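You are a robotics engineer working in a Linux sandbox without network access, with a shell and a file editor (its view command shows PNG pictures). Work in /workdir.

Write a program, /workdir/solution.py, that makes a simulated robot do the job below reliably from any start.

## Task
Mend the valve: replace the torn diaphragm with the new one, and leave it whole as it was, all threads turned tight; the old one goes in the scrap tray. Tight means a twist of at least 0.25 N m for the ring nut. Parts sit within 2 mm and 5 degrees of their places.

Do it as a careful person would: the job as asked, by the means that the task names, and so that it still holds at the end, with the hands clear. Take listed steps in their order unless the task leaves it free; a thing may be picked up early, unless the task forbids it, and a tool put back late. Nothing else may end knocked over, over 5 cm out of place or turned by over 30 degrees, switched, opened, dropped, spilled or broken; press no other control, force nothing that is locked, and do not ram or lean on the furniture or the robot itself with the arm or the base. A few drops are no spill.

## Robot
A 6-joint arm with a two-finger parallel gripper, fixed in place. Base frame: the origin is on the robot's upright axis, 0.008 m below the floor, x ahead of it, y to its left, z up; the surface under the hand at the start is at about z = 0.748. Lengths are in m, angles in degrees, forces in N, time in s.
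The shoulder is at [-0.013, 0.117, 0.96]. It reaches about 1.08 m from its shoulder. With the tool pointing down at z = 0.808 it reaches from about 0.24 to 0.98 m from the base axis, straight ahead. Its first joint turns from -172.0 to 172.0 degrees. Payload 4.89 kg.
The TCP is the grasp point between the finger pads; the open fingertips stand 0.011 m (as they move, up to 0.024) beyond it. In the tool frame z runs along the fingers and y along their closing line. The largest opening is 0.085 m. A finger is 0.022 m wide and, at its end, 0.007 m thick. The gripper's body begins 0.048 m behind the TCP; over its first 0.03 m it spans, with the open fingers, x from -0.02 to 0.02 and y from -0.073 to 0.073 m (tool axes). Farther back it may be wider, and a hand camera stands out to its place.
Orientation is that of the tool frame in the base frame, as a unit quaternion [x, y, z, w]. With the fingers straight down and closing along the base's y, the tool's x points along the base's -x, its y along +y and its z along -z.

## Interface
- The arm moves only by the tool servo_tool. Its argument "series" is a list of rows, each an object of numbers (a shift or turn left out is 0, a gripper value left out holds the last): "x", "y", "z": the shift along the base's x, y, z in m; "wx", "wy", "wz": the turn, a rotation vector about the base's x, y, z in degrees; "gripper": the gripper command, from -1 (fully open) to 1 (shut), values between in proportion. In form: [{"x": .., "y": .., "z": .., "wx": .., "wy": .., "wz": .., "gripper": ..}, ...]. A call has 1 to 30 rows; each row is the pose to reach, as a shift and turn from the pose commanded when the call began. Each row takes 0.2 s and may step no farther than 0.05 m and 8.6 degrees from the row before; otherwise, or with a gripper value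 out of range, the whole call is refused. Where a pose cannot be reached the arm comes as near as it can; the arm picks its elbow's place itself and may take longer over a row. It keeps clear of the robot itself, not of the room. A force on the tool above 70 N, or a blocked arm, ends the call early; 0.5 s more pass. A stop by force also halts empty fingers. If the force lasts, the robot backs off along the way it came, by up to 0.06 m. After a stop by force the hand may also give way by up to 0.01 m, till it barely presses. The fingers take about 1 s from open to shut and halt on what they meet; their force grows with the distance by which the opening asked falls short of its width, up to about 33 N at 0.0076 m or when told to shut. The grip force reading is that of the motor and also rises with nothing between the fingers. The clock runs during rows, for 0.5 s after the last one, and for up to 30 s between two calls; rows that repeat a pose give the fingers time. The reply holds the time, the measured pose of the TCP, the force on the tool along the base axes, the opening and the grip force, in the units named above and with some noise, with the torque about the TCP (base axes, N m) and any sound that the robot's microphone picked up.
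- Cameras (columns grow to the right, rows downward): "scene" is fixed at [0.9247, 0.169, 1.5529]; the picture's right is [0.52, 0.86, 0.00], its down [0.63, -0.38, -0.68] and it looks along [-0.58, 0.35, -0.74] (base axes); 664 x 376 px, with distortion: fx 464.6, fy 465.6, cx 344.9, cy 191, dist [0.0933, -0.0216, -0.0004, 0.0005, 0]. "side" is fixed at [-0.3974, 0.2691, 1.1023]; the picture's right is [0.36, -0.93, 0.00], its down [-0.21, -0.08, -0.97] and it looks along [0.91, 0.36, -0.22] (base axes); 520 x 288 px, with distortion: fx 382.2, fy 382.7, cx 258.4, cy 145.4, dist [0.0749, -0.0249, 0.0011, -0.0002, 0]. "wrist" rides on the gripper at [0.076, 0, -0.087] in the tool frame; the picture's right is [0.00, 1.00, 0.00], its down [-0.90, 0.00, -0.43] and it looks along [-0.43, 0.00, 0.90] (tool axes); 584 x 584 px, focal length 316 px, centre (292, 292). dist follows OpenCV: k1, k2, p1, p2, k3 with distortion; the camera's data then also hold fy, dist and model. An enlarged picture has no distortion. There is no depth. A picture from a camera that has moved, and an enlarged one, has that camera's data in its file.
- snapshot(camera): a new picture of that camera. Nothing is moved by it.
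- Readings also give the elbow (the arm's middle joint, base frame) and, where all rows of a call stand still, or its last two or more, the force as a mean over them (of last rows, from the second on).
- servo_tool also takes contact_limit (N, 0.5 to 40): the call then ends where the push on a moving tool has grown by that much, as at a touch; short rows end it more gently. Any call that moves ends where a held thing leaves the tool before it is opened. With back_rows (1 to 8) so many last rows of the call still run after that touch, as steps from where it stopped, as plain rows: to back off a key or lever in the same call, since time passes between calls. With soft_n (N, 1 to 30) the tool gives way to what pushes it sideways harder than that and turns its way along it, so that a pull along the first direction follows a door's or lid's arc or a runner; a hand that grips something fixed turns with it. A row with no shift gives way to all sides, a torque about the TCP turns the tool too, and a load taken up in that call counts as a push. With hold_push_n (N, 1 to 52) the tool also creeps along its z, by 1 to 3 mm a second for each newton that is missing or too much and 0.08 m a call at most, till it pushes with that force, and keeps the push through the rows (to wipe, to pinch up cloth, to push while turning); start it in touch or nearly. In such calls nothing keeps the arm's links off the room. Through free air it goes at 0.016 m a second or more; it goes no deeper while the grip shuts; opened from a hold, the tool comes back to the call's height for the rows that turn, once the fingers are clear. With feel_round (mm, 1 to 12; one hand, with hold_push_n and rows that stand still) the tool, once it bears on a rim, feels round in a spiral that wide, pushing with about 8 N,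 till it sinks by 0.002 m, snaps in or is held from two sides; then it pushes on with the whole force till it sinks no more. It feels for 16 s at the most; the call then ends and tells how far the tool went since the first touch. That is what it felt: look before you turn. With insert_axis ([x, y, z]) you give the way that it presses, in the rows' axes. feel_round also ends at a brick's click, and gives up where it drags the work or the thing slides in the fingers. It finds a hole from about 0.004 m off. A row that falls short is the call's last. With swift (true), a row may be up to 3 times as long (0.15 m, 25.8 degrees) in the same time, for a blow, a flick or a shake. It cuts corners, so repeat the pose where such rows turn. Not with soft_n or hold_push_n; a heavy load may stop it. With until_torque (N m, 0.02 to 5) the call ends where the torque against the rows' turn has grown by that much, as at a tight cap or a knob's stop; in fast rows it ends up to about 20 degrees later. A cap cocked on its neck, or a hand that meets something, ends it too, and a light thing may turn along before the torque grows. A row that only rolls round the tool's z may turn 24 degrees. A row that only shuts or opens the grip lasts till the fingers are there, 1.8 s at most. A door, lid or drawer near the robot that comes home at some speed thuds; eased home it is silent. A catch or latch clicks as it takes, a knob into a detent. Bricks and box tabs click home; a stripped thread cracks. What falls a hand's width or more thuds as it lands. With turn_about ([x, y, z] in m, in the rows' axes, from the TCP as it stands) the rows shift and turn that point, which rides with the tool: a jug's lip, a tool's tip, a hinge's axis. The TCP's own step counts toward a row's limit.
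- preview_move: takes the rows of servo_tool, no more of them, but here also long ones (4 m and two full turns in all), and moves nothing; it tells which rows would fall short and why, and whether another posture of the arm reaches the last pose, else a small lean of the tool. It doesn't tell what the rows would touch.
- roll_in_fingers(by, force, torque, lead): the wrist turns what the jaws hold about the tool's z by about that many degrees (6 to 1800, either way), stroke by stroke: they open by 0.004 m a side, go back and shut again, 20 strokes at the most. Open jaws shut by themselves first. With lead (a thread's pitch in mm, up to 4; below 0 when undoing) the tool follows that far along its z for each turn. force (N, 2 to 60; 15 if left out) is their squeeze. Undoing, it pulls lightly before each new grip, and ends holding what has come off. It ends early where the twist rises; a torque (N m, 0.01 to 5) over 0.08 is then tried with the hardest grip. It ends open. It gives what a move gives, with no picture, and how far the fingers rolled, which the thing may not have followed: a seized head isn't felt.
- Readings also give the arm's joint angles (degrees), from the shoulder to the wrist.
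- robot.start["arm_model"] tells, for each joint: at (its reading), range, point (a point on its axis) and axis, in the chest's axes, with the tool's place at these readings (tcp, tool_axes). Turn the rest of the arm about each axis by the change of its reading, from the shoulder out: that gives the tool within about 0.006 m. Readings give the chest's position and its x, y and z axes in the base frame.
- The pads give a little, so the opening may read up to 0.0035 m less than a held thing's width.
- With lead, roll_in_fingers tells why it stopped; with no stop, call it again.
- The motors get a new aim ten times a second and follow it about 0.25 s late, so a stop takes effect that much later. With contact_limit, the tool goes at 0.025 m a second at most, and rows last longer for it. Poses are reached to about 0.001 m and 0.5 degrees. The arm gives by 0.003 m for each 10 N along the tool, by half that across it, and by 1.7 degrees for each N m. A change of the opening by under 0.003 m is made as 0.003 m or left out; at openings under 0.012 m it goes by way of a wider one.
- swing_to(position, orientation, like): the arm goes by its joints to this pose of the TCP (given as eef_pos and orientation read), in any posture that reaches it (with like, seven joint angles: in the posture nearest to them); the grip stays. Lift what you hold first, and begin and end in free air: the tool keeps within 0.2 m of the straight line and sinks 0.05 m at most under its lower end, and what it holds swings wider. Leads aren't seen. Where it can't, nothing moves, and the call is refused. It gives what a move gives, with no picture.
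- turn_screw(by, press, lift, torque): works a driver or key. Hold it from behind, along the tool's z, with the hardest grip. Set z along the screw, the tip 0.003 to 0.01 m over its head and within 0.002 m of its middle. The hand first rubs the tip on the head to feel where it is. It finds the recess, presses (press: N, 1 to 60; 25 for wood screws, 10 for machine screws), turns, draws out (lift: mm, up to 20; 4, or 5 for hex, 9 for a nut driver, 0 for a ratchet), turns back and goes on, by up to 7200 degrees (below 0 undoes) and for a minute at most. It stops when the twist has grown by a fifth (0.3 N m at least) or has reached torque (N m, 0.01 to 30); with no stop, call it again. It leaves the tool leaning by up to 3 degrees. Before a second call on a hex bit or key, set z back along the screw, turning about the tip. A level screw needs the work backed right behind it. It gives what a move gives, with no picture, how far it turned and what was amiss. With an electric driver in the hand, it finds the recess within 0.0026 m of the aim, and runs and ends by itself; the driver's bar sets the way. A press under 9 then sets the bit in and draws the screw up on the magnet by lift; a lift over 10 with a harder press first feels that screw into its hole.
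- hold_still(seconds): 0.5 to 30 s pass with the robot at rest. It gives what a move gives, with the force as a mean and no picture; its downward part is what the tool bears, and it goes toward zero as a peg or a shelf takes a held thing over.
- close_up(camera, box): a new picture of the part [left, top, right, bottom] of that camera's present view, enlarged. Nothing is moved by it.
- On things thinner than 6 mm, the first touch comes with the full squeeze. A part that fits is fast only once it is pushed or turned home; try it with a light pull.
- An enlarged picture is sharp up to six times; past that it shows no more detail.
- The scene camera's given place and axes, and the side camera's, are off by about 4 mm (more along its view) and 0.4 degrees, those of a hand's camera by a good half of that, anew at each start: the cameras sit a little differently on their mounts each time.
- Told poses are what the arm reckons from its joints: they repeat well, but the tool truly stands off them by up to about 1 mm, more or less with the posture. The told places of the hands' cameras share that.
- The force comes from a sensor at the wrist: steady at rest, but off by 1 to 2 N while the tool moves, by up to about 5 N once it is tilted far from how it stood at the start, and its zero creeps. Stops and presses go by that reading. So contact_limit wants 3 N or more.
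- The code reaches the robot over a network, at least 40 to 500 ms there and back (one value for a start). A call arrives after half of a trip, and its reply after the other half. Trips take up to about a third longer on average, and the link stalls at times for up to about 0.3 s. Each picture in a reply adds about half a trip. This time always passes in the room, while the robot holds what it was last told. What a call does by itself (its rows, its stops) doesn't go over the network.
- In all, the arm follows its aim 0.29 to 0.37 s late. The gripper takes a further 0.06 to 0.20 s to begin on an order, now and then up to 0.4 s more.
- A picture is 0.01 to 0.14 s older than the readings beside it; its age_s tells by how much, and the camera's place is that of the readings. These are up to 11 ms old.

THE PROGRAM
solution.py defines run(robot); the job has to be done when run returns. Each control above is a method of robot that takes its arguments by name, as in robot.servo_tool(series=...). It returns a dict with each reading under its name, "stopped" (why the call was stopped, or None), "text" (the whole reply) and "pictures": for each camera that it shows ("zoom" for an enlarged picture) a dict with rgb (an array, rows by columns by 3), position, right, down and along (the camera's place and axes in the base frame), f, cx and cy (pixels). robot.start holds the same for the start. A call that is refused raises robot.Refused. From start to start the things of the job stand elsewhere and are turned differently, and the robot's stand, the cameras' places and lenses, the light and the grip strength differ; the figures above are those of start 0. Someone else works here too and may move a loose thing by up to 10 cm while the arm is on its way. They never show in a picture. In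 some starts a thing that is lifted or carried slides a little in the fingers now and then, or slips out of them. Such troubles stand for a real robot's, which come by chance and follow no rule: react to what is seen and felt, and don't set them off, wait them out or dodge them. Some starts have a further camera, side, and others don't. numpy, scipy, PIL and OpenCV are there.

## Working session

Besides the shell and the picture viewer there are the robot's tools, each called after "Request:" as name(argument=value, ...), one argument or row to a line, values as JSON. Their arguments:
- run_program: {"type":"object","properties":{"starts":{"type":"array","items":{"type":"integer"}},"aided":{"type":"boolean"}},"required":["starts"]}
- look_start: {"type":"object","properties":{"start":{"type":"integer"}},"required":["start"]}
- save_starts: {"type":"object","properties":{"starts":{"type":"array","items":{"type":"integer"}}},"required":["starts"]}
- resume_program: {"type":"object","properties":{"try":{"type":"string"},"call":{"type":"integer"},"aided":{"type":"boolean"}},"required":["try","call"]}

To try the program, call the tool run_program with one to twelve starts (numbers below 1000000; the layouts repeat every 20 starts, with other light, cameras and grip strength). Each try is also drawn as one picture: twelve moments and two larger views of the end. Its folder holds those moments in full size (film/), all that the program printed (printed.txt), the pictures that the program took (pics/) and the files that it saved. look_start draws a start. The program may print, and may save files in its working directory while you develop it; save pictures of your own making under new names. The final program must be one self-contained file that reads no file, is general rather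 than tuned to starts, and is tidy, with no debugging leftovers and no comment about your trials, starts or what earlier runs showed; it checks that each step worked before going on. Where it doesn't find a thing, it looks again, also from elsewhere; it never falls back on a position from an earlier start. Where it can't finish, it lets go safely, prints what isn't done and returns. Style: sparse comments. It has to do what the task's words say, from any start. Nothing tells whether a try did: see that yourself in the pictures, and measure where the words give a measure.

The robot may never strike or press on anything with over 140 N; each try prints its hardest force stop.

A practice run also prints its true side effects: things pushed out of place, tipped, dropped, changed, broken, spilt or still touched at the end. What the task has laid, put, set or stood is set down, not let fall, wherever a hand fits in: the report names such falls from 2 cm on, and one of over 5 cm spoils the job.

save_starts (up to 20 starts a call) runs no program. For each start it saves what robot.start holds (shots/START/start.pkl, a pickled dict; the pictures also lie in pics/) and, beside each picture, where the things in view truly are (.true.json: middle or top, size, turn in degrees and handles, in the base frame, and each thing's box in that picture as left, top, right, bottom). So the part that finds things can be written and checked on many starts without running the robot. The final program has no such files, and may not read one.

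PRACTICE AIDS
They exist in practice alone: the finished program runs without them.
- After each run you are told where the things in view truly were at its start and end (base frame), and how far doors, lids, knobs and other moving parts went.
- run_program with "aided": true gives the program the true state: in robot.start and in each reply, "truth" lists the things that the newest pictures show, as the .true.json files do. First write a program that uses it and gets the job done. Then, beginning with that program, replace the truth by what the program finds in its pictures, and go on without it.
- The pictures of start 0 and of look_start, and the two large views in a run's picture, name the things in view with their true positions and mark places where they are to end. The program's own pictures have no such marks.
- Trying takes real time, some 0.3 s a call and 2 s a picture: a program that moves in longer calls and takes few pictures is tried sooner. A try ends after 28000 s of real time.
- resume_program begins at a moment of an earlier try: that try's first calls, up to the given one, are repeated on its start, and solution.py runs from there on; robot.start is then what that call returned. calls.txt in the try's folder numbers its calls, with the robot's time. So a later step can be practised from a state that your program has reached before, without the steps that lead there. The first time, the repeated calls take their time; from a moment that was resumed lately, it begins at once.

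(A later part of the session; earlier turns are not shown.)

```bash
cd /workdir && cat src/a_head.py src/e_arm.py src/z_dev.py build.sh ed.py st.py lg.sh
```

```text
"""Replace the torn diaphragm of a sprinkler valve.

From the body up, the valve stacks a diaphragm, a spring, a bonnet and a ring nut. Each part is
found by fitting its outline to close-ups of the hand camera, on the bench and in the fingers.
"""
from collections import namedtuple

import cv2
import numpy as np
from scipy.spatial.transform import Rotation

AHEAD, LEFT, UP = np.eye(3)
SURFACE = 0.75
WIDE = 0.085


class Setback(Exception):
    """A step went wrong and may be tried again."""


# ---------------------------------------------------------------- geometry

def norm(v):
    return np.linalg.norm(v, axis=-1)


def unit(v):
    return v / np.maximum(norm(v), 1e-12)[..., None]


def turn(vector):
    return Rotation.from_rotvec(vector, degrees=True).as_matrix()


def turn_vector(R):
    return Rotation.from_matrix(R).as_rotvec(degrees=True)


def angle(a, b):
    return float(np.degrees(np.arccos(np.clip(a @ b, -1, 1))))


def swing(a, b):
    """The shortest turn that takes direction a to direction b."""
    axis = np.cross(a, b)
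    return turn((unit(axis) if norm(axis) > 1e-9 else AHEAD) * angle(a, b))


def heading(degrees):
    return np.array([np.cos(np.radians(degrees)), np.sin(np.radians(degrees)), 0.0])


def bearing(v):
    return float(np.degrees(np.arctan2(v[1], v[0])))


def grid(half, step):
    """A level square of points round the origin."""
    ticks = np.arange(-round(half / step), round(half / step) + 1) * step
    return (ticks[:, None, None] * LEFT + ticks[None, :, None] * AHEAD).reshape(-1, 3)


def tilted(tilts, step):
    """Turns that tip the vertical by each of the tilts, to all sides."""
    return [turn(heading(side) * tilt) for tilt in tilts
            for side in np.linspace(0, 360, int(360 * np.sin(np.radians(tilt)) / step) + 1, endpoint=False)]


class Pose:
    def __init__(self, p, R=np.eye(3)):
        self.p, self.R = np.array(p, float), np.array(R, float)

    @property
    def z(self):
        return self.R[:, 2]

    def __mul__(self, other):
        return Pose(self.out(other.p), self.R @ other.R)

    def __add__(self, shift):
        return Pose(self.p + shift, self.R)

    def inv(self):
        return Pose(-self.p @ self.R, self.R.T)

    def out(self, points):
        return np.asarray(points) @ self.R.T + self.p

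    def into(self, points):
        return (points - self.p) @ self.R


# ---------------------------------------------------------------- moving

class Arm:
    def __init__(self, robot):
        self.robot, self.reading = robot, robot.start
        self.lens = View(robot.start["pictures"]["wrist"])
        self.lens.camera = self.pose.inv() * self.lens.told
        self.mount = Pose([0, 0, 0])

    @property
    def pose(self):
        return Pose(self.reading["eef_pos"], Rotation.from_quat(self.reading["orientation"]).as_matrix())

    @property
    def opening(self):
        return self.reading["grip_width"]

    def servo(self, rows, **options):
        self.reading = self.robot.servo_tool(series=rows, **options)
        return self.reading["stopped"]

    def roll(self, **options):
        self.reading = self.robot.roll_in_fingers(**options)

    def twist(self, degrees, step, **options):
        """Turns the tool clockwise about the vertical."""
        turns = np.linspace(0, degrees, round(abs(degrees) / step) + 1).tolist()
        return self.servo([{"wz": -turned} for turned in turns[1:] + [degrees] * 2], **options)

    def regrip(self, roll):
        place = self.pose.p
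        self.grip(self.opening + 0.014)
        self.follow([tool_pose(place, -UP, roll)])
        self.grip(0)

    def grip(self, opening):
        self.servo([{"gripper": float(1 - 2 * min(opening, WIDE) / WIDE)}, {}, {}])

    def follow(self, corners, step=0.04, opening=None, **options):
        """Moves through the poses; returns why it was stopped, or None."""
        origin, path = self.pose, []
        for a, b in zip([origin] + corners, corners):
            probes = [blend(a, b, t).R for t in np.linspace(0, 1, 9)]
            turning = 8 * max(norm(turn_vector(Q @ R.T)) for Q, R in zip(probes, probes[1:]))
            count = int(max(norm(b.p - a.p) / step, turning / 8)) + 1
            path += [blend(a, b, i / count) for i in range(1, count)] + [b, b]
        path.append(path[-1])
        jaws = {} if opening is None else {"gripper": float(1 - 2 * opening / WIDE)}
        for first in range(0, len(path), 30):
            piece = path[first:first + 30]
            moves = [np.r_[pose.p - origin.p, turn_vector(pose.R @ origin.R.T)].tolist() for pose in piece]
            if self.servo([dict(zip(("x", "y", "z", "wx", "wy", "wz"), move), **jaws) for move in moves], **options):
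                break
            origin = piece[-1]
        return self.reading["stopped"]

    def feel(self, shift, step=0.005, limit=4):
        """A straight move that ends at a touch."""
        return self.follow([self.pose + shift], step, contact_limit=limit)

    def line_up(self, target):
        """Takes out the sideways error that a move has left."""
        for _ in range(5):
            error = target.p - self.pose.p
            error -= target.z * (error @ target.z)
            if norm(error) < 0.00035:
                break
            self.follow([self.pose + 0.8 * error])

    def picture(self, middle=None, radius=None):
        """A close-up of a ball in space, or of all that the hand camera sees."""
        full = np.array(self.lens.rgb.shape[1::-1])
        box = np.r_[0, 0, full]
        if middle is not None:
            point = self.pose.into(middle)
            half = min(self.lens.f * radius / self.lens.camera.into(point)[2], full.min() / 2)
            centre = np.clip(self.lens.project(point), half, full - half)
            box = np.r_[centre - half, centre + half]
        reply = self.robot.close_up(camera="wrist", box=[int(v) for v in box])
        return View(reply["pictures"]["zoom"], self.mount, self.pose, self.opening)

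    def scene_picture(self):
        rows, columns, _ = self.robot.start["pictures"]["scene"]["rgb"].shape
        return View(self.robot.close_up(camera="scene", box=[0, 0, columns, rows])["pictures"]["zoom"])




# ================= development logging
import time as _time, pickle as _pickle, traceback as _tb
np.set_printoptions(precision=2, suppress=True, linewidth=220)
_log = open('log.txt', 'a'); _S = dict(n=0, depth=0, T={}, t0=_time.time(), rep=None, k=0, t=0)
def L(*a):
    _log.write('%5.0f %4.0f ' % (_S['t'], _time.time() - _S['t0']) + ' ' * _S['depth'] + ' '.join(map(str, a)) + '\n'); _log.flush()
_NAMES = {id(DOME): 'dome', id(NECK): 'neck', id(NUT): 'ring nut', id(BONNET): 'valve bonnet', id(SPRING): 'valve spring', id(TORN_DIAPHRAGM): 'torn diaphragm', id(NEW_DIAPHRAGM): 'diaphragm'}
_KEYS = {'time', 'eef_pos', 'orientation', 'contact_force', 'mean force', 'ft_torque', 'grip_width', 'gripper_force', 'joint angles', 'stopped', 'text', 'pictures', 'truth', 'elbow', 'chest position', 'chest axes'}
class _Proxy:
    def __init__(s, r): s._r = r; s.start = r.start; s.Refused = r.Refused
    def __getattr__(s, name):
        def f(**k):
            if _S['n'] > 700: raise SystemError('dev call budget')
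            r = getattr(s._r, name)(**k); _S['n'] += 1
            for t in r.get('truth') or []:
                if 'centre' in t: _S['T'][t['name']] = dict(t, n=_S['n'])
            if 'eef_pos' in r:
                _S['t'] = r['time']
                L('.', _S['n'], name[:5], len(k.get('series', [])), {a: round(float(b), 2) for a, b in k.items() if isinstance(b, (int, float))} or '', np.round(r['eef_pos'], 4).tolist(), 'j6', r['joint angles'][-1], 'F', r['contact_force'], 'Tz', r['ft_torque'][2], 'w', r['grip_width'], r['gripper_force'], (r['stopped'] or '').replace('the force on the tool changed by as much as was asked', 'TOUCH').split('; the commanded')[0], r.get('sound') or '')
                rep = _S['rep']; t = rep and rep.held and _S['T'].get(_NAMES[id(rep.held.shape)])
                if t and t['n'] == _S['n']:
                    T = Pose(r['eef_pos'], Rotation.from_quat(r['orientation']).as_matrix()); c = T.into(np.array(t['centre'])) * 1000
                    if _S.get('c') is not None and norm(c - _S['c']) > 1.9: L('!S slide', rep.held.name, c - _S['c'], 'tilt', t['tilt'], 'tool %.0f' % angle(T.z, -UP))
                    _S['c'] = c
                if not (rep and rep.held): _S['c'] = None
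                if name != 'servo_tool' or set(r) - _KEYS: L('..', ' | '.join(l for l in r['text'].split('\n') if not l.startswith(('chest', 'elbow', 'time', 'eef', 'orien', 'contact_f', 'ft_', 'grip', 'joint'))))
            return r
        return f
def _wrap(cls, name):
    g = getattr(cls, name)
    def f(self, *a, **k):
        L('>', name, *[x.name for x in a if isinstance(x, Part)]); _S['depth'] += 1
        try: return g(self, *a, **k)
        except Exception as e:
            if not getattr(e, 'seen', 0): L('!!', name, repr(e)); print('!', int(_S['t']), str(e)[:90]); e.seen = 1
            raise
        finally: _S['depth'] -= 1
    setattr(cls, name, f)
for _n in 'find_valve calibrate locate examine plan_grasp reach_for pick look_in_hand release set_down achieve lower_in unscrew set_aside scrap find_tray put_in screw_down let_go survey tighten'.split():
    if hasattr(Repair, _n): _wrap(Repair, _n)
def _report(tag, views, shape, fit, others):
    _S['k'] += 1; rep = _S['rep']; mid = fit.pose.out(UP * shape.height * fit.size / 2); name = _NAMES[id(shape)]; t = _S['T'].get(name)
    L('*', _S['k'], tag, name, len(views), 'score %.2f' % fit.score, 'at', (fit.pose.p - rep.body.pose.p) * 1000 if rep.bench else '', 'tilt %.1f' % angle(fit.pose.z, UP), 'size %.3f' % (fit.size * 1000),
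      *(('err', (mid - t['centre']) * 1000, t['tilt'], 'old' * (t['n'] != _S['n'])) if t else ()))
    v = views[-1]; im = np.clip(v.rgb * 140 + .5, 0, 255).astype(np.uint8)[:, :, ::-1].copy()
    with open('views.pkl', 'ab') as o:
        pk = lambda P: (P.p, P.R)
        _pickle.dump(dict(k=_S['k'], tag=tag, name=name, jpg=cv2.imencode('.jpg', im, [1, 96])[1], cam=pk(v.camera), f=v.f, centre=v.centre, tool=pk(v.tool), w=v.opening, pose=pk(fit.pose), size=fit.size, score=fit.score, truth=t, others=[(_NAMES.get(id(a), 'neck'), pk(b)) for a, b in others]), o)
_best = best_fit
def best_fit(views, shape, size, poses, shifts, others=(), **k):
    fit = _best(views, shape, size, poses, shifts, others, **k)
    if shape is not DOME or _S['rep'].bench or fit.score > .45: _report('hand' if k.get('gripped') else 'fit', views, shape, fit, others)
    return fit
_lih = Repair.look_in_hand
def _look(self):
    a = self.in_hand; ok = _lih(self); b = self.in_hand; t = _S['T'].get(_NAMES[id(self.held.shape)])
    L('* in hand', ok, a.p * 1000, np.degrees(a.z[:2]), '->', b.p * 1000, np.degrees(b.z[:2]), *(('err', (self.middle(self.held) - t['centre']) * 1000, t['tilt']) if t else ()))
    return ok
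Repair.look_in_hand = _look
_init = Repair.__init__
def _i(self, r): _init(self, r); _S['rep'] = self
Repair.__init__ = _i
_run = run
def run(robot):
    try: _run(_Proxy(robot))
    except Exception: L(_tb.format_exc()); print(_tb.format_exc()[-500:])
    L('end', 'cpu %.0f' % _time.process_time())
#!/bin/bash
cd /workdir
if [ "$1" = final ]; then cat src/[a-y]_*.py > solution.py; else cat src/[a-z]_*.py $1 > solution.py; fi
python -c "import solution" && wc -l solution.py
class F:
    def __init__(s,n): s.n='/workdir/src/'+n; s.s=open(s.n).read()
    def __enter__(s): return s
    def __exit__(s,t,*a):
        if t is None: open(s.n,'w').write(s.s)
    def rep(s,a,b):
        assert a in s.s,a
        s.s=s.s.replace(a,b)
    def between(s,a,b,new):
        i=s.s.index(a); j=s.s.index(b,i) if b else len(s.s)
        s.s=s.s[:i]+new+s.s[j:]
import sys,glob,re
import numpy as np
for d in sorted(glob.glob(f'runs/{sys.argv[1]}_start*'),key=lambda s:int(s.split('start')[1])):
    L=open(d+'/log.txt').read().split('\n'); out=[]
    ti=[i for i,l in enumerate(L) if '> tighten' in l]
    for i in ti:
        t=[]
        for l in L[i+1:]:
            if ' > ' in l: break
            m=re.search(r'servo 3  .* Tz (\S+)',l)
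            if m: t.append(round(float(m.group(1))*100))
            elif ' servo ' in l: break
        out.append(' '.join(map(str,t)))
    print(d.split('/')[1],'|',' // '.join(out),'|',L[-2].split()[-1])
    for l in L:
        if '!S' in l or 'crack' in l or 'thud' in l or '!!' in l: print('     ',re.sub(' +',' ',l)[:150])
#!/bin/bash
# lg.sh run from to [pattern]
awk -v a=$2 -v b=$3 '$1>=a && $1<=b' runs/$1/log.txt | sed -E 's/^ *([0-9]+) +[0-9]+ +/\1 /; s/\{.contact_limit.: ([0-9]+)\.0\}/c\1/; s/ size [0-9.]+//; s/ +/ /g; s/\[ /[/g; s/ \]/]/g; s/, / /g; s/stopped in row/row/' | grep -vE "\.\. (mean force: [^|]*$|row )" | grep -E "${4:-.}" | cut -c1-${5:-200}
```

```bash
cd /workdir && cat src/b_shapes.py src/c_robot.py src/f_bench.py
```

```text
# ---------------------------------------------------------------- the parts' shapes

EDGE, GLINT, BLUE, GREEN, DARK, GREY, TAN, BUSY, CALM = range(9)


def ring(r, h, count, start=0.0):
    a = start + np.arange(count) * 2 * np.pi / count
    return (np.stack([r * np.cos(a), r * np.sin(a), np.full(count, h)], 1),
            np.stack([-np.sin(a), np.cos(a), np.zeros(count)], 1))


class Turned:
    """A solid of revolution, in nominal millimetres; the true size is measured at run time.

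    The profile runs anticlockwise: (radius, height, shows as an edge, colour of the next face).
    """
    spins, enough, usual = (0,), 0.45, 100

    def __init__(self, profile):
        self.profile = profile
        corners = np.array([v[:2] for v in profile], float)
        self.radius, self.height = corners.max(0)
        solid = np.zeros((1000, 320), np.uint8)
        cv2.fillPoly(solid, [np.round((corners + [0, 30]) * 10).astype(np.int32)], 1)
        self.solid = cv2.erode(solid, np.ones((3, 3), np.uint8)) > 0
        self.hull = np.concatenate([ring(r, h, 24)[0] for r, h in corners])
        self.cache = {}

    def contains(self, X):
        r = np.minimum(np.hypot(X[..., 0], X[..., 1]) * 10 + 0.5, 319).astype(int)
        return self.solid[np.clip(X[..., 2] * 10 + 300.5, 0, 999).astype(int), r]

    def faces(self):
        return zip(self.profile, self.profile[1:] + self.profile[:1])

    def fixed_marks(self, step):
        marks = []
        for (r, h, sharp, colour), (r2, h2, _, _) in self.faces():
            if sharp:
                marks.append((*ring(r, h, max(12, int(6.3 * r / step))), EDGE))
            rows = int(np.hypot(r2 - r, h2 - h) / 5) + 1
            for t in (np.arange(rows) + 0.5) / rows if colour else ():
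                middle = r + (r2 - r) * t
                marks.append((*ring(middle, h + (h2 - h) * t, int(middle) + 3, 9 * t), colour))
        return marks

    def limbs(self, eye, step):
        marks = []
        far, towards = np.hypot(eye[0], eye[1]), np.arctan2(eye[1], eye[0])
        for (r, h, _, _), (r2, h2, _, _) in self.faces():
            if h2 - h > 4 and abs(r2 - r) < 0.3 and far > r:
                z = np.arange(h + 0.7, h2 - 0.5, step)
                for a in towards + np.arccos(r / far) * np.array([-1, 1]):
                    marks.append((np.outer(z, UP) + [r * np.cos(a), r * np.sin(a), 0],
                                  np.tile(UP, (len(z), 1)), EDGE))
        return marks

    def hides(self, points, eye):
        steps = np.r_[0.4:4:0.6, 4:self.radius + self.height:1.5]
        return self.contains(points[:, None] + unit(eye - points)[:, None] * steps[:, None]).any(1)

    def marks(self, eye, step):
        """The points that show from the eye: places, directions of their edges, and kinds."""
        if step not in self.cache:
            self.cache[step] = self.fixed_marks(step)
        marks = self.cache[step] + self.limbs(eye, step)
        points, along = (np.concatenate([m[i] for m in marks]) for i in (0, 1))
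        kinds = np.concatenate([np.full(len(m[0]), m[2]) for m in marks])
        seen = ~self.hides(points, eye)
        return points[seen], along[seen], kinds[seen]


class Fluted(Turned):
    """A turned part with a scalloped rim."""
    FLUTES, CREST, DEPTH = 16, 27.55, 1.2
    spins = (0, 7.5, 15)

    def fixed_marks(self, step):
        a = np.arange(0, 2 * np.pi, step / self.CREST)
        r = self.CREST - self.DEPTH * np.abs(np.sin(a * self.FLUTES / 2)) ** 1.5
        rim = np.stack([r * np.cos(a), r * np.sin(a), 0 * a], 1)
        along = unit(np.gradient(rim, axis=0))
        return super().fixed_marks(step) + [(rim + UP * h, along, EDGE) for h in (0.35, self.height - 0.35)]

    def limbs(self, eye, step):
        return []


class Coil(Turned):
    """A spring of bright wire with closed ends, which shows by the glint along the wire."""
    MEAN, WIRE, CORE, SHEEN = 7.98, 1.35, 1.1, 0.3
    TURNS, LEVELS = (0, 0.6, 5.49, 6.09), (1.35, 1.65, 19.0, 19.3)
    spins, enough, usual = tuple(range(0, 360, 60)), 0.36, 200

    def __init__(self):
        inner, outer, top = self.MEAN - self.WIRE, self.MEAN + self.WIRE, self.LEVELS[-1] + self.WIRE
        super().__init__([(inner, 0, 0, 0), (outer, 0, 0, 0), (outer, top, 0, 0), (inner, top, 0, 0)])

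    def contains(self, X):
        phase = np.arctan2(X[..., 1], X[..., 0]) / (2 * np.pi) % 1
        lap = np.round(np.interp(X[..., 2], self.LEVELS, self.TURNS) - phase)
        lap = np.clip(lap, 0, np.floor(self.TURNS[-1] - phase))
        gap = X[..., 2] - np.interp(lap + phase, self.TURNS, self.LEVELS)
        return np.hypot(np.hypot(X[..., 0], X[..., 1]) - self.MEAN, gap) < self.CORE

    def marks(self, eye, step):
        a = np.arange(0, 2 * np.pi * self.TURNS[-1], step / self.MEAN)
        wire = np.c_[self.MEAN * np.cos(a), self.MEAN * np.sin(a), np.interp(a / (2 * np.pi), self.TURNS, self.LEVELS)]
        along = unit(np.gradient(wire, axis=0))
        side = unit(np.cross(along, eye - wire)) * self.WIRE
        crest = wire + np.cross(side, along) + UP * self.SHEEN * unit(eye)[2]
        rims = np.concatenate([wire + side, wire - side])
        outline = ~self.hides(rims, 2 * rims - eye)
        points = np.concatenate([crest, crest[::3], rims[outline]])
        along = np.concatenate([along, along[::3], np.tile(along, (2, 1))[outline]])
        kinds = np.repeat([GLINT, BUSY, EDGE], [len(crest), len(crest[::3]), outline.sum()])
        seen = ~self.hides(points, eye)
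        return points[seen], along[seen], kinds[seen]


def diaphragm_shape(disc, stem):
    return Turned([(0, 0, 0, disc), (17.1, 0, 0, 0), (17.5, 0.55, 1, disc), (17.5, 3.1, 1, disc), (13.95, 3.9, 1, disc),
                   (5.63, 3.8, 1, stem), (5.64, 24.55, 1, 0), (4.2, 26.0, 1, stem), (0, 26.0, 0, 0)])


NEW_DIAPHRAGM = diaphragm_shape(BLUE, GREY)
TORN_DIAPHRAGM = diaphragm_shape(TAN, TAN)
SPRING = Coil()
BONNET = Turned([(0, 0, 0, 0), (17.6, 0.1, 1, GREEN), (17.6, 6.2, 0, GREEN), (21.92, 6.4, 1, 0), (21.92, 9.4, 1, GREEN),
                 (15.92, 9.8, 0, GREEN), (15.87, 26.68, 1, 0), (13.97, 28.6, 1, 0), (12.1, 28.95, 1, DARK),
                 (12.1, 37.8, 0, 0), (12.36, 37.85, 1, GREY), (12.36, 48.8, 0, 0), (12.1, 49.09, 1, DARK),
                 (12.1, 57.03, 1, 0), (10.72, 58.47, 1, DARK), (4.65, 58.5, 0, 0), (4.65, 59.72, 1, 0),
                 (4.3, 60.1, 0, TAN), (0, 60.1, 0, 0)])
DOME = Turned([(0, 19, 0, 0), (15.9, 19, 0, GREEN)] + BONNET.profile[6:])
NUT = Fluted([(23.4, 0, 1, GREY), (26.4, 0, 0, GREY), (26.4, 18.6, 0, GREY), (16.77, 18.6, 1, 0),
              (16.77, 12.0, 0, 0), (23.4, 12.0, 0, 0)])
NECK = Turned([(0, -20, 0, 0), (22.45, -20, 0, DARK), (22.45, 5.7, 1, 0), (22.0, 6.2, 0, DARK), (19.1, 6.2, 1, 0),
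               (19.1, -3.9, 0, 0), (0, -3.9, 0, 0)])


# ---------------------------------------------------------------- the robot's build

SHOULDER = np.array([0.06, 0.0, 0.96])
LEANS = [-R[:, 2] for R in tilted((0, 10, 20, 28, 36, 42, 48), 12)]


def wrist_of(p, z):
    """The middle of the wrist, and the axes of the fourth and fifth joints, for a tool at p along z."""
    middle = p - 0.242 * z
    ray = middle - SHOULDER
    across = heading(bearing(ray) + np.degrees(np.arccos(min(1.0, 0.134 / norm(ray[:2])))))
    return middle, across, unit(np.cross(z, across))


def tool_pose(p, z, roll):
    x = turn(z * roll) @ -wrist_of(p, z)[2]
    return Pose(p, np.c_[x, np.cross(z, x), z])


def roll_of(pose):
    return -bearing(-wrist_of(pose.p, pose.z)[2] @ pose.R)


def blend(a, b, t):
    """A pose between two others, on a way that keeps the last joint inside its range."""
    return tool_pose(a.p + (b.p - a.p) * t, unit(a.z + (b.z - a.z) * t), roll_of(a) + (roll_of(b) - roll_of(a)) * t)


def overreach(pose):
    middle, across, out = wrist_of(pose.p, pose.z)
    return norm(middle - 0.134 * across - 0.1 * out - SHOULDER) - 0.808


def reachable(pose):
    return -0.55 < overreach(pose) < 0 and abs(roll_of(pose)) < 165


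def within_reach(pose):
    return pose + heading(bearing(pose.p - SHOULDER)) * -1.15 * max(0.0, overreach(pose))


def tip_reach(opening):
    """How far the fingertips stand beyond the TCP."""
    return np.sqrt(0.057 ** 2 - (opening / 2 - 0.0063) ** 2) - 0.033


def hand_boxes(opening):
    half, tip = opening / 2, tip_reach(opening)
    boxes = [([-0.038, -0.075, -0.1], [0.038, 0.075, -0.06]), ([-0.02, -0.075, -0.06], [0.02, 0.075, -0.048])]
    for s in (-1, 1):
        boxes.append(([-0.0115, s * (half + 0.0006), -0.05], [0.0115, s * (half + 0.009), tip + 0.0005]))
        boxes.append(([-0.008, s * (half + 0.007), -0.05], [0.008, s * (half + 0.02), tip - 0.002]))
        boxes.append(([-0.02, s * (half + 0.002), -0.05], [0.02, s * 0.075, tip - 0.038]))
    return boxes


def hand_points(opening):
    camera = ([0.04, -0.03, -0.125], [0.105, 0.03, -0.07])
    clouds = [np.meshgrid(*(np.linspace(a, b, int(abs(b - a) / 0.008) + 2) for a, b in zip(*box)))
              for box in hand_boxes(opening) + [camera]]
    return np.concatenate([np.stack(cloud, -1).reshape(-1, 3) for cloud in clouds])


def arm_points(pose, hand):
    """Points of the hand and of the underside of the wrist and forearm, in the base frame."""
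    middle, across, out = wrist_of(pose.p, pose.z)
    forearm = middle - 0.1 * out - 0.134 * across
    joints = np.array([middle + 0.09 * pose.z, middle, middle - 0.1 * out, forearm + 0.067 * across, forearm,
                       forearm + 0.1 * unit(SHOULDER - forearm)])
    return np.concatenate([pose.out(hand), (joints[:, None] + grid(0.05, 0.025) - 0.05 * UP).reshape(-1, 3)])


# ---------------------------------------------------------------- the bench

class Patch(namedtuple("Patch", "pose half")):
    def covers(self, points, margin=0.0):
        return (np.abs(self.pose.into(points)[..., :2]) < self.half + margin).all(-1)


class Chart:
    """A level raster round a frame, on which pictures and heights are laid out."""

    def __init__(self, frame, half, cell):
        self.frame, self.half, self.cell = frame, half, cell
        count = 2 * round(half / cell) + 1
        self.local = grid(half, cell).reshape(count, count, 3)
        self.points = frame.out(self.local)

    def cells(self, points):
        cells = np.round((self.frame.into(points)[..., :2] + self.half) / self.cell)
        return np.clip(cells, 0, len(self.local) - 1).astype(np.int32)

    def disc(self, radius):
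        return cv2.getStructuringElement(cv2.MORPH_ELLIPSE, (2 * round(radius / self.cell) + 1,) * 2)

    def colours(self, view, height):
        uv = view.project(self.points + UP * height).clip(-9, 9999).astype(np.float32)
        return cv2.remap(blur(view.rgb, 0.7), uv, None, cv2.INTER_LINEAR) + 0.03

    def rectangles(self, mask, height, gap):
        mask = cv2.morphologyEx(mask.astype(np.uint8), cv2.MORPH_OPEN, self.disc(0.004))
        for contour in cv2.findContours(cv2.dilate(mask, self.disc(gap / 2)), cv2.RETR_LIST, cv2.CHAIN_APPROX_SIMPLE)[0]:
            if cv2.contourArea(contour, oriented=True) < 0:
                centre, sides, yaw = cv2.minAreaRect(contour)
                pose = Pose([*(np.array(centre) * self.cell - self.half), height],
                            turn(UP * (yaw if sides[0] > sides[1] else yaw + 90)))
                yield Patch(self.frame * pose, (np.sort(sides)[::-1] * self.cell - gap) / 2)

    def patches(self, ratio, height, least, most, gap):
        """Areas with sides between least and most that keep their outline as the threshold rises."""
        found, before = [], []
        for threshold in np.geomspace(0.85, 3, 24):
            now = [p for p in self.rectangles(ratio > threshold, height, gap)
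                   if least < 2 * p.half[1] and 2 * p.half[0] < most]
            found += [patch for patch in now if not any(p.covers(patch.pose.p) for p in found)
                      and any(norm(patch.pose.p - p.pose.p) + norm(patch.half - p.half) < 0.008 for p in before)]
            before = now
        return found

    def blueness(self, view):
        r, g, b = np.moveaxis(self.colours(view, 0.005), 2, 0)
        return b / (0.7 * r + 0.3 * g) * (b > 0.25)

    def discs(self, view):
        return [patch.pose.p for patch in self.patches(self.blueness(view), 0.0, 0.016, 0.06, 0.008)]

    def trays(self, view):
        r, g, _ = np.moveaxis(self.colours(view, 0.018), 2, 0)
        return self.patches(r / g * (r > 1.4 * g), 0.018, 0.06, 0.17, 0.016)

    def valves(self, view, hand):
        """Where a green dome may stand on a blue plate, those nearest to a red tray and the hand first."""
        r, g, b = np.moveaxis(self.colours(view, 0.088), 2, 0)
        green = ramp(g / np.maximum(r, b), 1.15, 1.35) ** 2 + 1e-4
        weights = [green * plate.covers(self.points) for plate in self.patches(self.blueness(view), 0.0, 0.07, 0.3, 0.056)]
        spots = [np.tensordot(w, self.points) / w.sum() for w in weights]
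        trays = self.trays(view)
        return sorted((spot for spot in spots if 0.3 < norm((spot - SHOULDER)[:2]) < 1.0),
                      key=lambda spot: norm(spot - hand) + 2 * min((norm(spot - t.pose.p) for t in trays), default=0))


class Part:
    """A loose part. In nominal millimetres: it is gripped where it is width wide, at the height hold,
    with the fingertips depth lower; it sits at seat over the valve's origin, and first meets it at entry.
    rests are the tilts at which it can lie.
    """

    def __init__(self, name, shape, width, hold, depth, seat, entry, rests):
        self.name, self.shape, self.rests = name, shape, rests
        self.width, self.hold, self.depth, self.seat, self.entry = width, hold, depth, seat, entry
        self.pose = None


class Bench(Chart):
    """What stands round the valve; x runs along the board and y away from the robot."""
    VALVE_HEIGHT, BOARD_STEP = 58.0, 0.009
    PLATE, PIPE = (79.5, 51.5, 9.0), (78.0, 20.0, 48.0)

    def __init__(self, valve, size, view):
        self.size = size
        foot = valve - UP * self.VALVE_HEIGHT * size
        near = Chart(Pose(foot), 0.14, 0.002)
        blue = near.blueness(view)
        blue = ramp(blue / np.median(blue), 1.1, 1.3)
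        yaw = max(range(180), key=lambda a: blue[self.block(Pose(foot, turn(UP * a)), self.PLATE).covers(near.points)].mean())
        yaw += 180 * (heading(yaw + 90) @ (foot - SHOULDER) < 0)
        super().__init__(Pose(foot, turn(UP * yaw)), 0.56, 0.002)
        self.plate, self.tray, self.tints = self.frame, None, None
        self.survey(view)
        ticks = self.local[0, :, 0]
        edges = []
        for share, limit in ((self.bare[abs(ticks) < 0.04].mean(0), 0.34), (self.bare[:, abs(ticks) < 0.1].mean(1), 0.15)):
            bare = ticks[(share > 0.3) & (abs(ticks) > 0.05)]
            edges.append((bare[bare < 0].max(initial=-limit), bare[bare > 0].min(initial=limit)))
        self.board = Patch(self.frame * Pose([*np.mean(edges, 1), 0]), np.ptp(edges, 1) / 2)
        self.back = max(edges[1][1], 0.12) + 0.03

    def block(self, pose, sides):
        return Patch(pose, np.array(sides[:2]) * self.size)

    def survey(self, view):
        """Notes where the table is bare, where blue discs lie and where the tray stands."""
        rgb = self.colours(view, -self.BOARD_STEP / 2)
        tint, lit = rgb / rgb.sum(2, keepdims=True), rgb.max(2) > 0.4
        if self.tints is None:
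            self.tints = [np.median(tint[lit & area], 0)
                          for area in (self.local[..., 1] < -0.07, norm(self.local - 0.09 * LEFT) < 0.04)]
        table, board = self.tints
        bare = lit & (norm(tint - table) < 0.5 * norm(board - table))
        self.bare = cv2.medianBlur(bare.astype(np.uint8), 7)
        self.blue_spots = [spot for spot in self.discs(view) if not self.block(self.plate, self.PLATE).covers(spot)]
        self.spot_tray(view)

    def spot_tray(self, view):
        near = self.tray.pose.p if self.tray else self.frame.p
        tray = min(self.trays(view), key=lambda patch: norm(patch.pose.p - near), default=None)
        self.tray = tray or self.tray
        return tray

    def floor(self, points):
        level = self.frame.p[2] - self.BOARD_STEP * ~self.board.covers(points)
        level = level + self.PLATE[2] * self.size * self.block(self.plate, self.PLATE).covers(points)
        return level + 0.004 * self.tray.covers(points) if self.tray else level

    def heights(self, parts, margin):
        """How high things stand on each cell, grown sideways by the margin."""
        top = self.floor(self.points)
        # The leaflet leans back from behind the board.
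        raised = [(self.local[..., 1] > self.back, np.minimum(2 * (self.local[..., 1] - self.back), 0.27)),
                  (self.block(self.plate, self.PIPE).covers(self.points), self.PIPE[2] * self.size)]
        if self.tray:
            raised.append((self.tray.covers(self.points) & ~self.tray.covers(self.points, -0.008), 0.022))
        for where, height in raised:
            top = np.where(where, self.frame.p[2] + height, top)
        for part in parts:
            rings = part.pose.out(part.shape.hull * self.size).reshape(len(part.shape.profile), -1, 3)
            for band in np.concatenate([rings[:-1], rings[1:]], 1):
                layer = cv2.fillConvexPoly(np.zeros_like(top), cv2.convexHull(self.cells(band)), band[:, 2].max())
                top = np.maximum(top, layer)
        return cv2.dilate(top.astype(np.float32), self.disc(margin))

    def gap(self, top, points):
        column, row = self.cells(points).T
        return (points[:, 2] - top[row, column]).min()

    def free_spot(self, taken):
        """A bare place on the table, near the valve and in easy reach, with room for the open hand."""
        usable = (self.local[..., 1] < 0) & ~self.board.covers(self.points)
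        room = cv2.distanceTransform(self.bare * usable, cv2.DIST_L2, 5) * self.cell
        for spot in taken:
            room = np.minimum(room, norm((self.points - spot)[..., :2]) - 0.055)
        stretch = norm((self.points - SHOULDER)[..., :2])
        cost = norm(self.local) + 20 * (np.maximum(0.055 - room, 0) + np.maximum(abs(stretch - 0.6) - 0.22, 0))
        best = np.unravel_index(cost.argmin(), cost.shape)
        if room[best] < 0.035:
            raise Setback("there is no free place on the table")
        return self.points[best] - UP * self.BOARD_STEP
```

```bash
cd /workdir && cat src/d_vision.py; ls runs | tail -30; grep -n "screw_down" runs/014_start1/log.txt
```

```text
# ---------------------------------------------------------------- seeing

Fit = namedtuple("Fit", "pose size score")
DIRECTIONS = 8


def blur(image, sigma):
    return cv2.GaussianBlur(image, (0, 0), sigma)


def ramp(x, low, high):
    return np.clip((x - low) / (high - low), 0, 1)


def sample(image, uv):
    return cv2.remap(image, uv.astype(np.float32), None, cv2.INTER_LINEAR, borderMode=cv2.BORDER_REPLICATE)


class View:
    """A picture with its camera; mount is the correction of the camera's told pose."""

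    def __init__(self, picture, mount=Pose([0, 0, 0]), tool=None, opening=WIDE):
        axes = np.array([picture[k] for k in ("right", "down", "along")]).T
        self.told = Pose(picture["position"], Rotation.from_matrix(axes).as_matrix())
        self.camera = self.told * mount
        self.f, self.centre = picture["f"], np.array([picture["cx"], picture["cy"]]) - 0.5
        self.rgb = (picture["rgb"] / 140).astype(np.float32)
        self.tone = blur(np.sqrt(self.rgb + 0.03), 0.8)
        self.tool, self.opening = tool, opening
        self.squash, self.cached = 0.0, None

    def project(self, X):
        v = self.camera.into(X)
        return self.centre + self.f * v[..., :2] / np.maximum(v[..., 2:], 1e-3)

    def on_level(self, uv, z):
        rays = np.insert((uv - self.centre) / self.f, 2, 1.0, axis=-1) @ self.camera.R.T
        return self.camera.p + rays * (z - self.camera.p[2]) / np.minimum(rays[..., 2:], -1e-3)

    def shows(self, X):
        """Which points are in the picture and not behind the hand."""
        uv = self.project(X)
        seen = ((uv > 3) & (uv < np.array(self.rgb.shape[1::-1]) - 4)).all(-1)
        if self.tool is None:
            return seen
        eye = self.tool.into(self.camera.p)
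        ray = self.tool.into(X) - eye + 1e-9
        for low, high in hand_boxes(self.opening):
            a, b = (low - eye) / ray, (high - eye) / ray
            enter, leave = np.minimum(a, b).max(-1), np.maximum(a, b).min(-1)
            seen &= ~((enter < leave) & (enter < 1) & (leave > 0))
        return seen

    def evidence(self, pixels_per_mm):
        """Coarse maps, one for each direction of edge and of glint and one for each colour."""
        if self.cached:
            return self.cached
        shrink = min(1.0, 3.0 / pixels_per_mm)
        mm = pixels_per_mm * shrink
        rgb = cv2.resize(self.rgb, None, fx=shrink, fy=shrink, interpolation=cv2.INTER_AREA)
        tone = blur(np.sqrt(rgb + 0.03), 0.7)
        gx, gy = cv2.Sobel(tone, -1, 1, 0) / 8, cv2.Sobel(tone, -1, 0, 1) / 8
        xx, yy, xy = (gx * gx).sum(2), (gy * gy).sum(2), (gx * gy).sum(2)
        slope = np.sqrt(xx + yy)
        crisp = np.maximum(slope - 0.7 * blur(slope, mm) - 0.002, 0)
        edges = crisp / (crisp + 0.012), np.arctan2(2 * xy, xx - yy) / 2
        grey = blur(tone.mean(2), 0.3 * mm)
        xx, yy, xy = (-cv2.Sobel(grey, -1, i, j) / 4 * mm * mm for i, j in ((2, 0), (0, 2), (1, 1)))
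        ridge = np.maximum((xx + yy) / 2 + np.hypot((xx - yy) / 2, xy), 0)
        glints = ridge ** 2 / (ridge ** 2 + 0.2 ** 2), np.arctan2(2 * xy, xx - yy) / 2
        maps = []
        for (strength, across), spread in ((edges, 5), (glints, 3)):
            kernel = cv2.getStructuringElement(cv2.MORPH_ELLIPSE, (spread, spread))
            for k in range(DIRECTIONS):
                aligned = strength * np.cos(across - k * np.pi / DIRECTIONS) ** 12
                maps.append(blur(cv2.dilate(aligned, kernel), 0.3 * spread))
        r, g, b = np.moveaxis(blur(rgb, 0.7) + 0.02, 2, 0)
        top = np.maximum(np.maximum(r, g), b)
        plain = ramp(1 - np.minimum(np.minimum(r, g), b) / top, 0.5, 0.3)
        busy = ramp(blur(ridge, 1.2 * mm), 0.04, 0.12)
        maps += [ramp((b - r) / (b + r), 0.15, 0.3), ramp((g - np.maximum(r, b)) / g, 0.05, 0.18),
                 ramp(top, 0.85, 0.6) * plain, ramp(top, 0.2, 0.45) * plain, ramp((r - b) / (r + b), 0.08, 0.18),
                 busy, 1 - busy]
        self.cached = np.stack(maps), shrink
        return self.cached


def marks_in(view, shape, pose, size, step, others=()):
    """A shape's marks that this view shows, in the base frame."""
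    points, along, kinds = shape.marks(pose.into(view.camera.p) / size, step)
    points, along = pose.out(points * size), along @ pose.R.T
    if view.squash:
        flatten = view.squash * np.outer(view.tool.R[:, 1], view.tool.R[:, 1])
        points, along = points - (points - pose.p) @ flatten, along - along @ flatten
    seen = view.shows(points)
    for other, at in others:
        seen &= ~other.hides(at.into(points) / size, at.into(view.camera.p) / size)
    return points[seen], along[seen], kinds[seen]


def normals_in(view, points, along):
    uv = view.project(points)
    return uv, unit(view.project(points + along * 1e-4) - uv)[:, ::-1] * [1, -1]


def scan(view, shape, size, poses, shifts, others=(), keep=6):
    """Tries each pose with each shift, and returns those that match the view best."""
    middle = UP * shape.height * size / 2
    maps, shrink = view.evidence(view.f * size / norm(poses[0].out(middle) - view.camera.p))
    _, rows, columns = maps.shape
    steps = (shifts @ view.camera.R).astype(np.float32)
    cx, cy = ((view.centre + 0.5) * shrink).tolist()
    found = []
    for pose in poses:
        points, along, kinds = marks_in(view, shape, pose, size, 3.0, others)
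        lines = kinds <= GLINT
        if lines.sum() < 15 or lines.all():
            continue
        normal = normals_in(view, points, along)[1]
        direction = np.round(np.arctan2(normal[:, 1], normal[:, 0]) / np.pi * DIRECTIONS).astype(int) % DIRECTIONS
        layer = np.where(lines, kinds * DIRECTIONS + direction, 2 * DIRECTIONS + kinds - BLUE)
        v = view.camera.into(points).astype(np.float32)
        zoom = float(view.f * shrink) / (v[:, 2] + steps[:, 2:])
        column = np.clip((v[:, 0] + steps[:, :1]) * zoom + cx, 0, columns - 1).astype(np.int32)
        row = np.clip((v[:, 1] + steps[:, 1:2]) * zoom + cy, 0, rows - 1).astype(np.int32)
        weights = np.where(lines, 0.75 / lines.sum(), 0.25 / (~lines).sum()).astype(np.float32)
        scores = maps.take((layer * rows + row) * columns + column) @ weights
        found.append((scores.max() * min(1, 3 * lines.sum() / shape.usual), pose + shifts[scores.argmax()]))
    return [pose for _, pose in sorted(found, key=lambda item: -item[0])[:keep]]


def match_lines(view, uv, normal, kinds, mm, reach):
    """For each mark, the way along its normal to the likeliest edge or glint, and its strength."""
    half = int(2.5 * reach + 0.8 * mm) + 3
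    t = np.arange(-half, half + 1.0)
    across = uv[:, None] + normal[:, None] * t[:, None]
    aside = normal[:, None, ::-1] * [1.5, -1.5]
    left, middle, right = (sample(view.tone, across + aside * k) for k in (-1, 0, 1))
    tone = (left + middle + right) / 3
    edge = np.maximum(norm(np.gradient(tone, axis=1)) - norm(right - left) / 2, 0)
    grey, gap = cv2.GaussianBlur(tone.mean(2), (0, 1), 0.25 * mm), int(0.8 * mm) + 1
    glint = np.maximum(grey - (np.roll(grey, gap, 1) + np.roll(grey, -gap, 1)) / 2, 0) / 6
    response = np.where((kinds == GLINT)[:, None], glint, edge)
    before, here, after = response[:, :-2], response[:, 1:-1], response[:, 2:]
    strength = here / (here + 0.008) * ((here >= before) & (here > after))
    best = (strength * here ** 0.25 * np.exp(-0.5 * (t[1:-1] / reach) ** 2)).argmax(1)
    before, here, after, strength = (a[np.arange(len(uv)), best] for a in (before, here, after, strength))
    return t[best + 1] + 0.5 * (before - after) / np.minimum(before + after - 2 * here, -1e-6), strength


def refine(views, shape, pose, size, others=(), sized=False, mounted=False, gripped=False, axis=None,
           reaches=(1.2, 0.8, 0.6, 0.4, 0.3, 0.2, 0.2)):
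    """Pulls a shape onto its edges in the views.

    sized and mounted also free its size and the camera's mount; gripped keeps its axis midway
    between the pads, and axis keeps it along that direction.
    """
    slack = np.array([5.0] * 3 + [0.1] * 3 + [0.03 if sized else 1e-7]
                     + ([3.0] * 3 + [0.0005] * 3 if mounted else [1e-7] * 6))
    for reach in reaches:
        rows, wanted, weights, scores = [], [], [], []
        middle = pose.out(UP * shape.height * size / 2)
        for view in views:
            points, along, kinds = marks_in(view, shape, pose, size, 1.0, others)
            lines = kinds <= GLINT
            if lines.sum() < 30 or lines.all():
                return Fit(pose, size, 0.0)
            mm = view.f * size / norm(middle - view.camera.p)
            maps, shrink = view.evidence(mm)
            column, row = ((view.project(points[~lines]) + 0.5) * shrink).astype(int).T
            colours = maps[2 * DIRECTIONS + kinds[~lines] - BLUE, row, column].mean()
            points = points[lines]
            uv, normal = normals_in(view, points, along[lines])
            offset, strength = match_lines(view, uv, normal, kinds[lines], mm, max(reach * mm, 1.0))
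            v = view.camera.into(points) * 1000
            slope = np.c_[normal, -(normal * v[:, :2]).sum(1) / v[:, 2]] * view.f / v[:, 2:] / mm
            push, arm = slope @ view.camera.R.T, (points - middle) * 1000
            rows.append(np.c_[push, np.cross(arm, push), (arm * push).sum(1), -slope, -np.cross(v, slope)])
            wanted.append(offset / mm)
            weights.append(strength)
            hits = strength * np.exp(-0.5 * (offset / max(0.25 * mm, 1.0)) ** 2)
            scores.append(hits.sum() / max(len(hits), shape.usual) * (0.5 + 0.5 * colours))
        rows, wanted, weights = (np.concatenate(a) for a in (rows, wanted, weights))
        ties = np.zeros((5, 14))
        if gripped:
            tool = views[0].tool
            y = tool.R[:, 1]
            ties[0, :3], ties[0, 13] = y * 3, 3000 * y @ (tool.p - middle)
            ties[1, 3:6], ties[1, 13] = np.cross(pose.z, y) * 100, -100 * pose.z @ y
        if axis is not None:
            ties[2:, 3:6], ties[2:, 13] = 3000 * (np.eye(3) - np.outer(axis, axis)), 3000 * np.cross(pose.z, axis)
        x = np.zeros(13)
        for _ in range(4):
            w = 10 * weights / (1 + ((wanted - rows @ x) / (0.6 * reach)) ** 2) ** 2
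            x = np.linalg.solve(rows.T @ (rows * w[:, None]) + ties[:, :13].T @ ties[:, :13] + np.diag(slack ** -2),
                                rows.T @ (w * wanted) + ties[:, :13].T @ ties[:, 13])
        size *= 1 + x[6]
        R = turn(np.degrees(x[3:6])) @ pose.R
        pose = Pose(middle + x[:3] / 1000 - R[:, 2] * shape.height * size / 2, R)
        for view in views if mounted else ():
            view.camera = view.camera * Pose(x[7:10] / 1000, turn(np.degrees(x[10:])))
    return Fit(pose, size, float(np.mean(scores) + min(scores)) / 2)


def best_fit(views, shape, size, poses, shifts, others=(), keep=6, **freedom):
    fits = [refine(views, shape, pose, size, others, **freedom)
            for pose in scan(views[-1], shape, size, poses, shifts, others, keep)]
    return max(fits, key=lambda fit: fit.score, default=Fit(poses[0], size, 0.0))


def intersect(sights):
    """The place, camera mount and size that best agree with fits in single views."""
    rows = [np.c_[np.eye(3), -view.told.R, (view.camera.p - fit.pose.p) / fit.size] for view, fit in sights]
    rows.append(np.c_[np.zeros((3, 3)), 0.1 * np.eye(3), np.zeros(3)])
    sums = [view.told.p for view, _ in sights] + [np.zeros(3)]
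    x = np.linalg.lstsq(np.concatenate(rows), np.concatenate(sums), rcond=None)[0]
    return Pose(x[:3]), Pose(x[3:6]), x[6]


006_start13
006_start14
006_start15
006_start17
006_start2
006_start3
006_start6
006_start7
006_start9
007_start0
008_start0
008_start13
008_start6
009_start0
009_start13
009_start3
009_start6
010_start0
010_start13
010_start3
010_start6
011_start0
012_start0
013_start0
014_start1
014_start2
014_start4
014_start5
014_start7
014_start8
590:  644 1007   > screw_down
```

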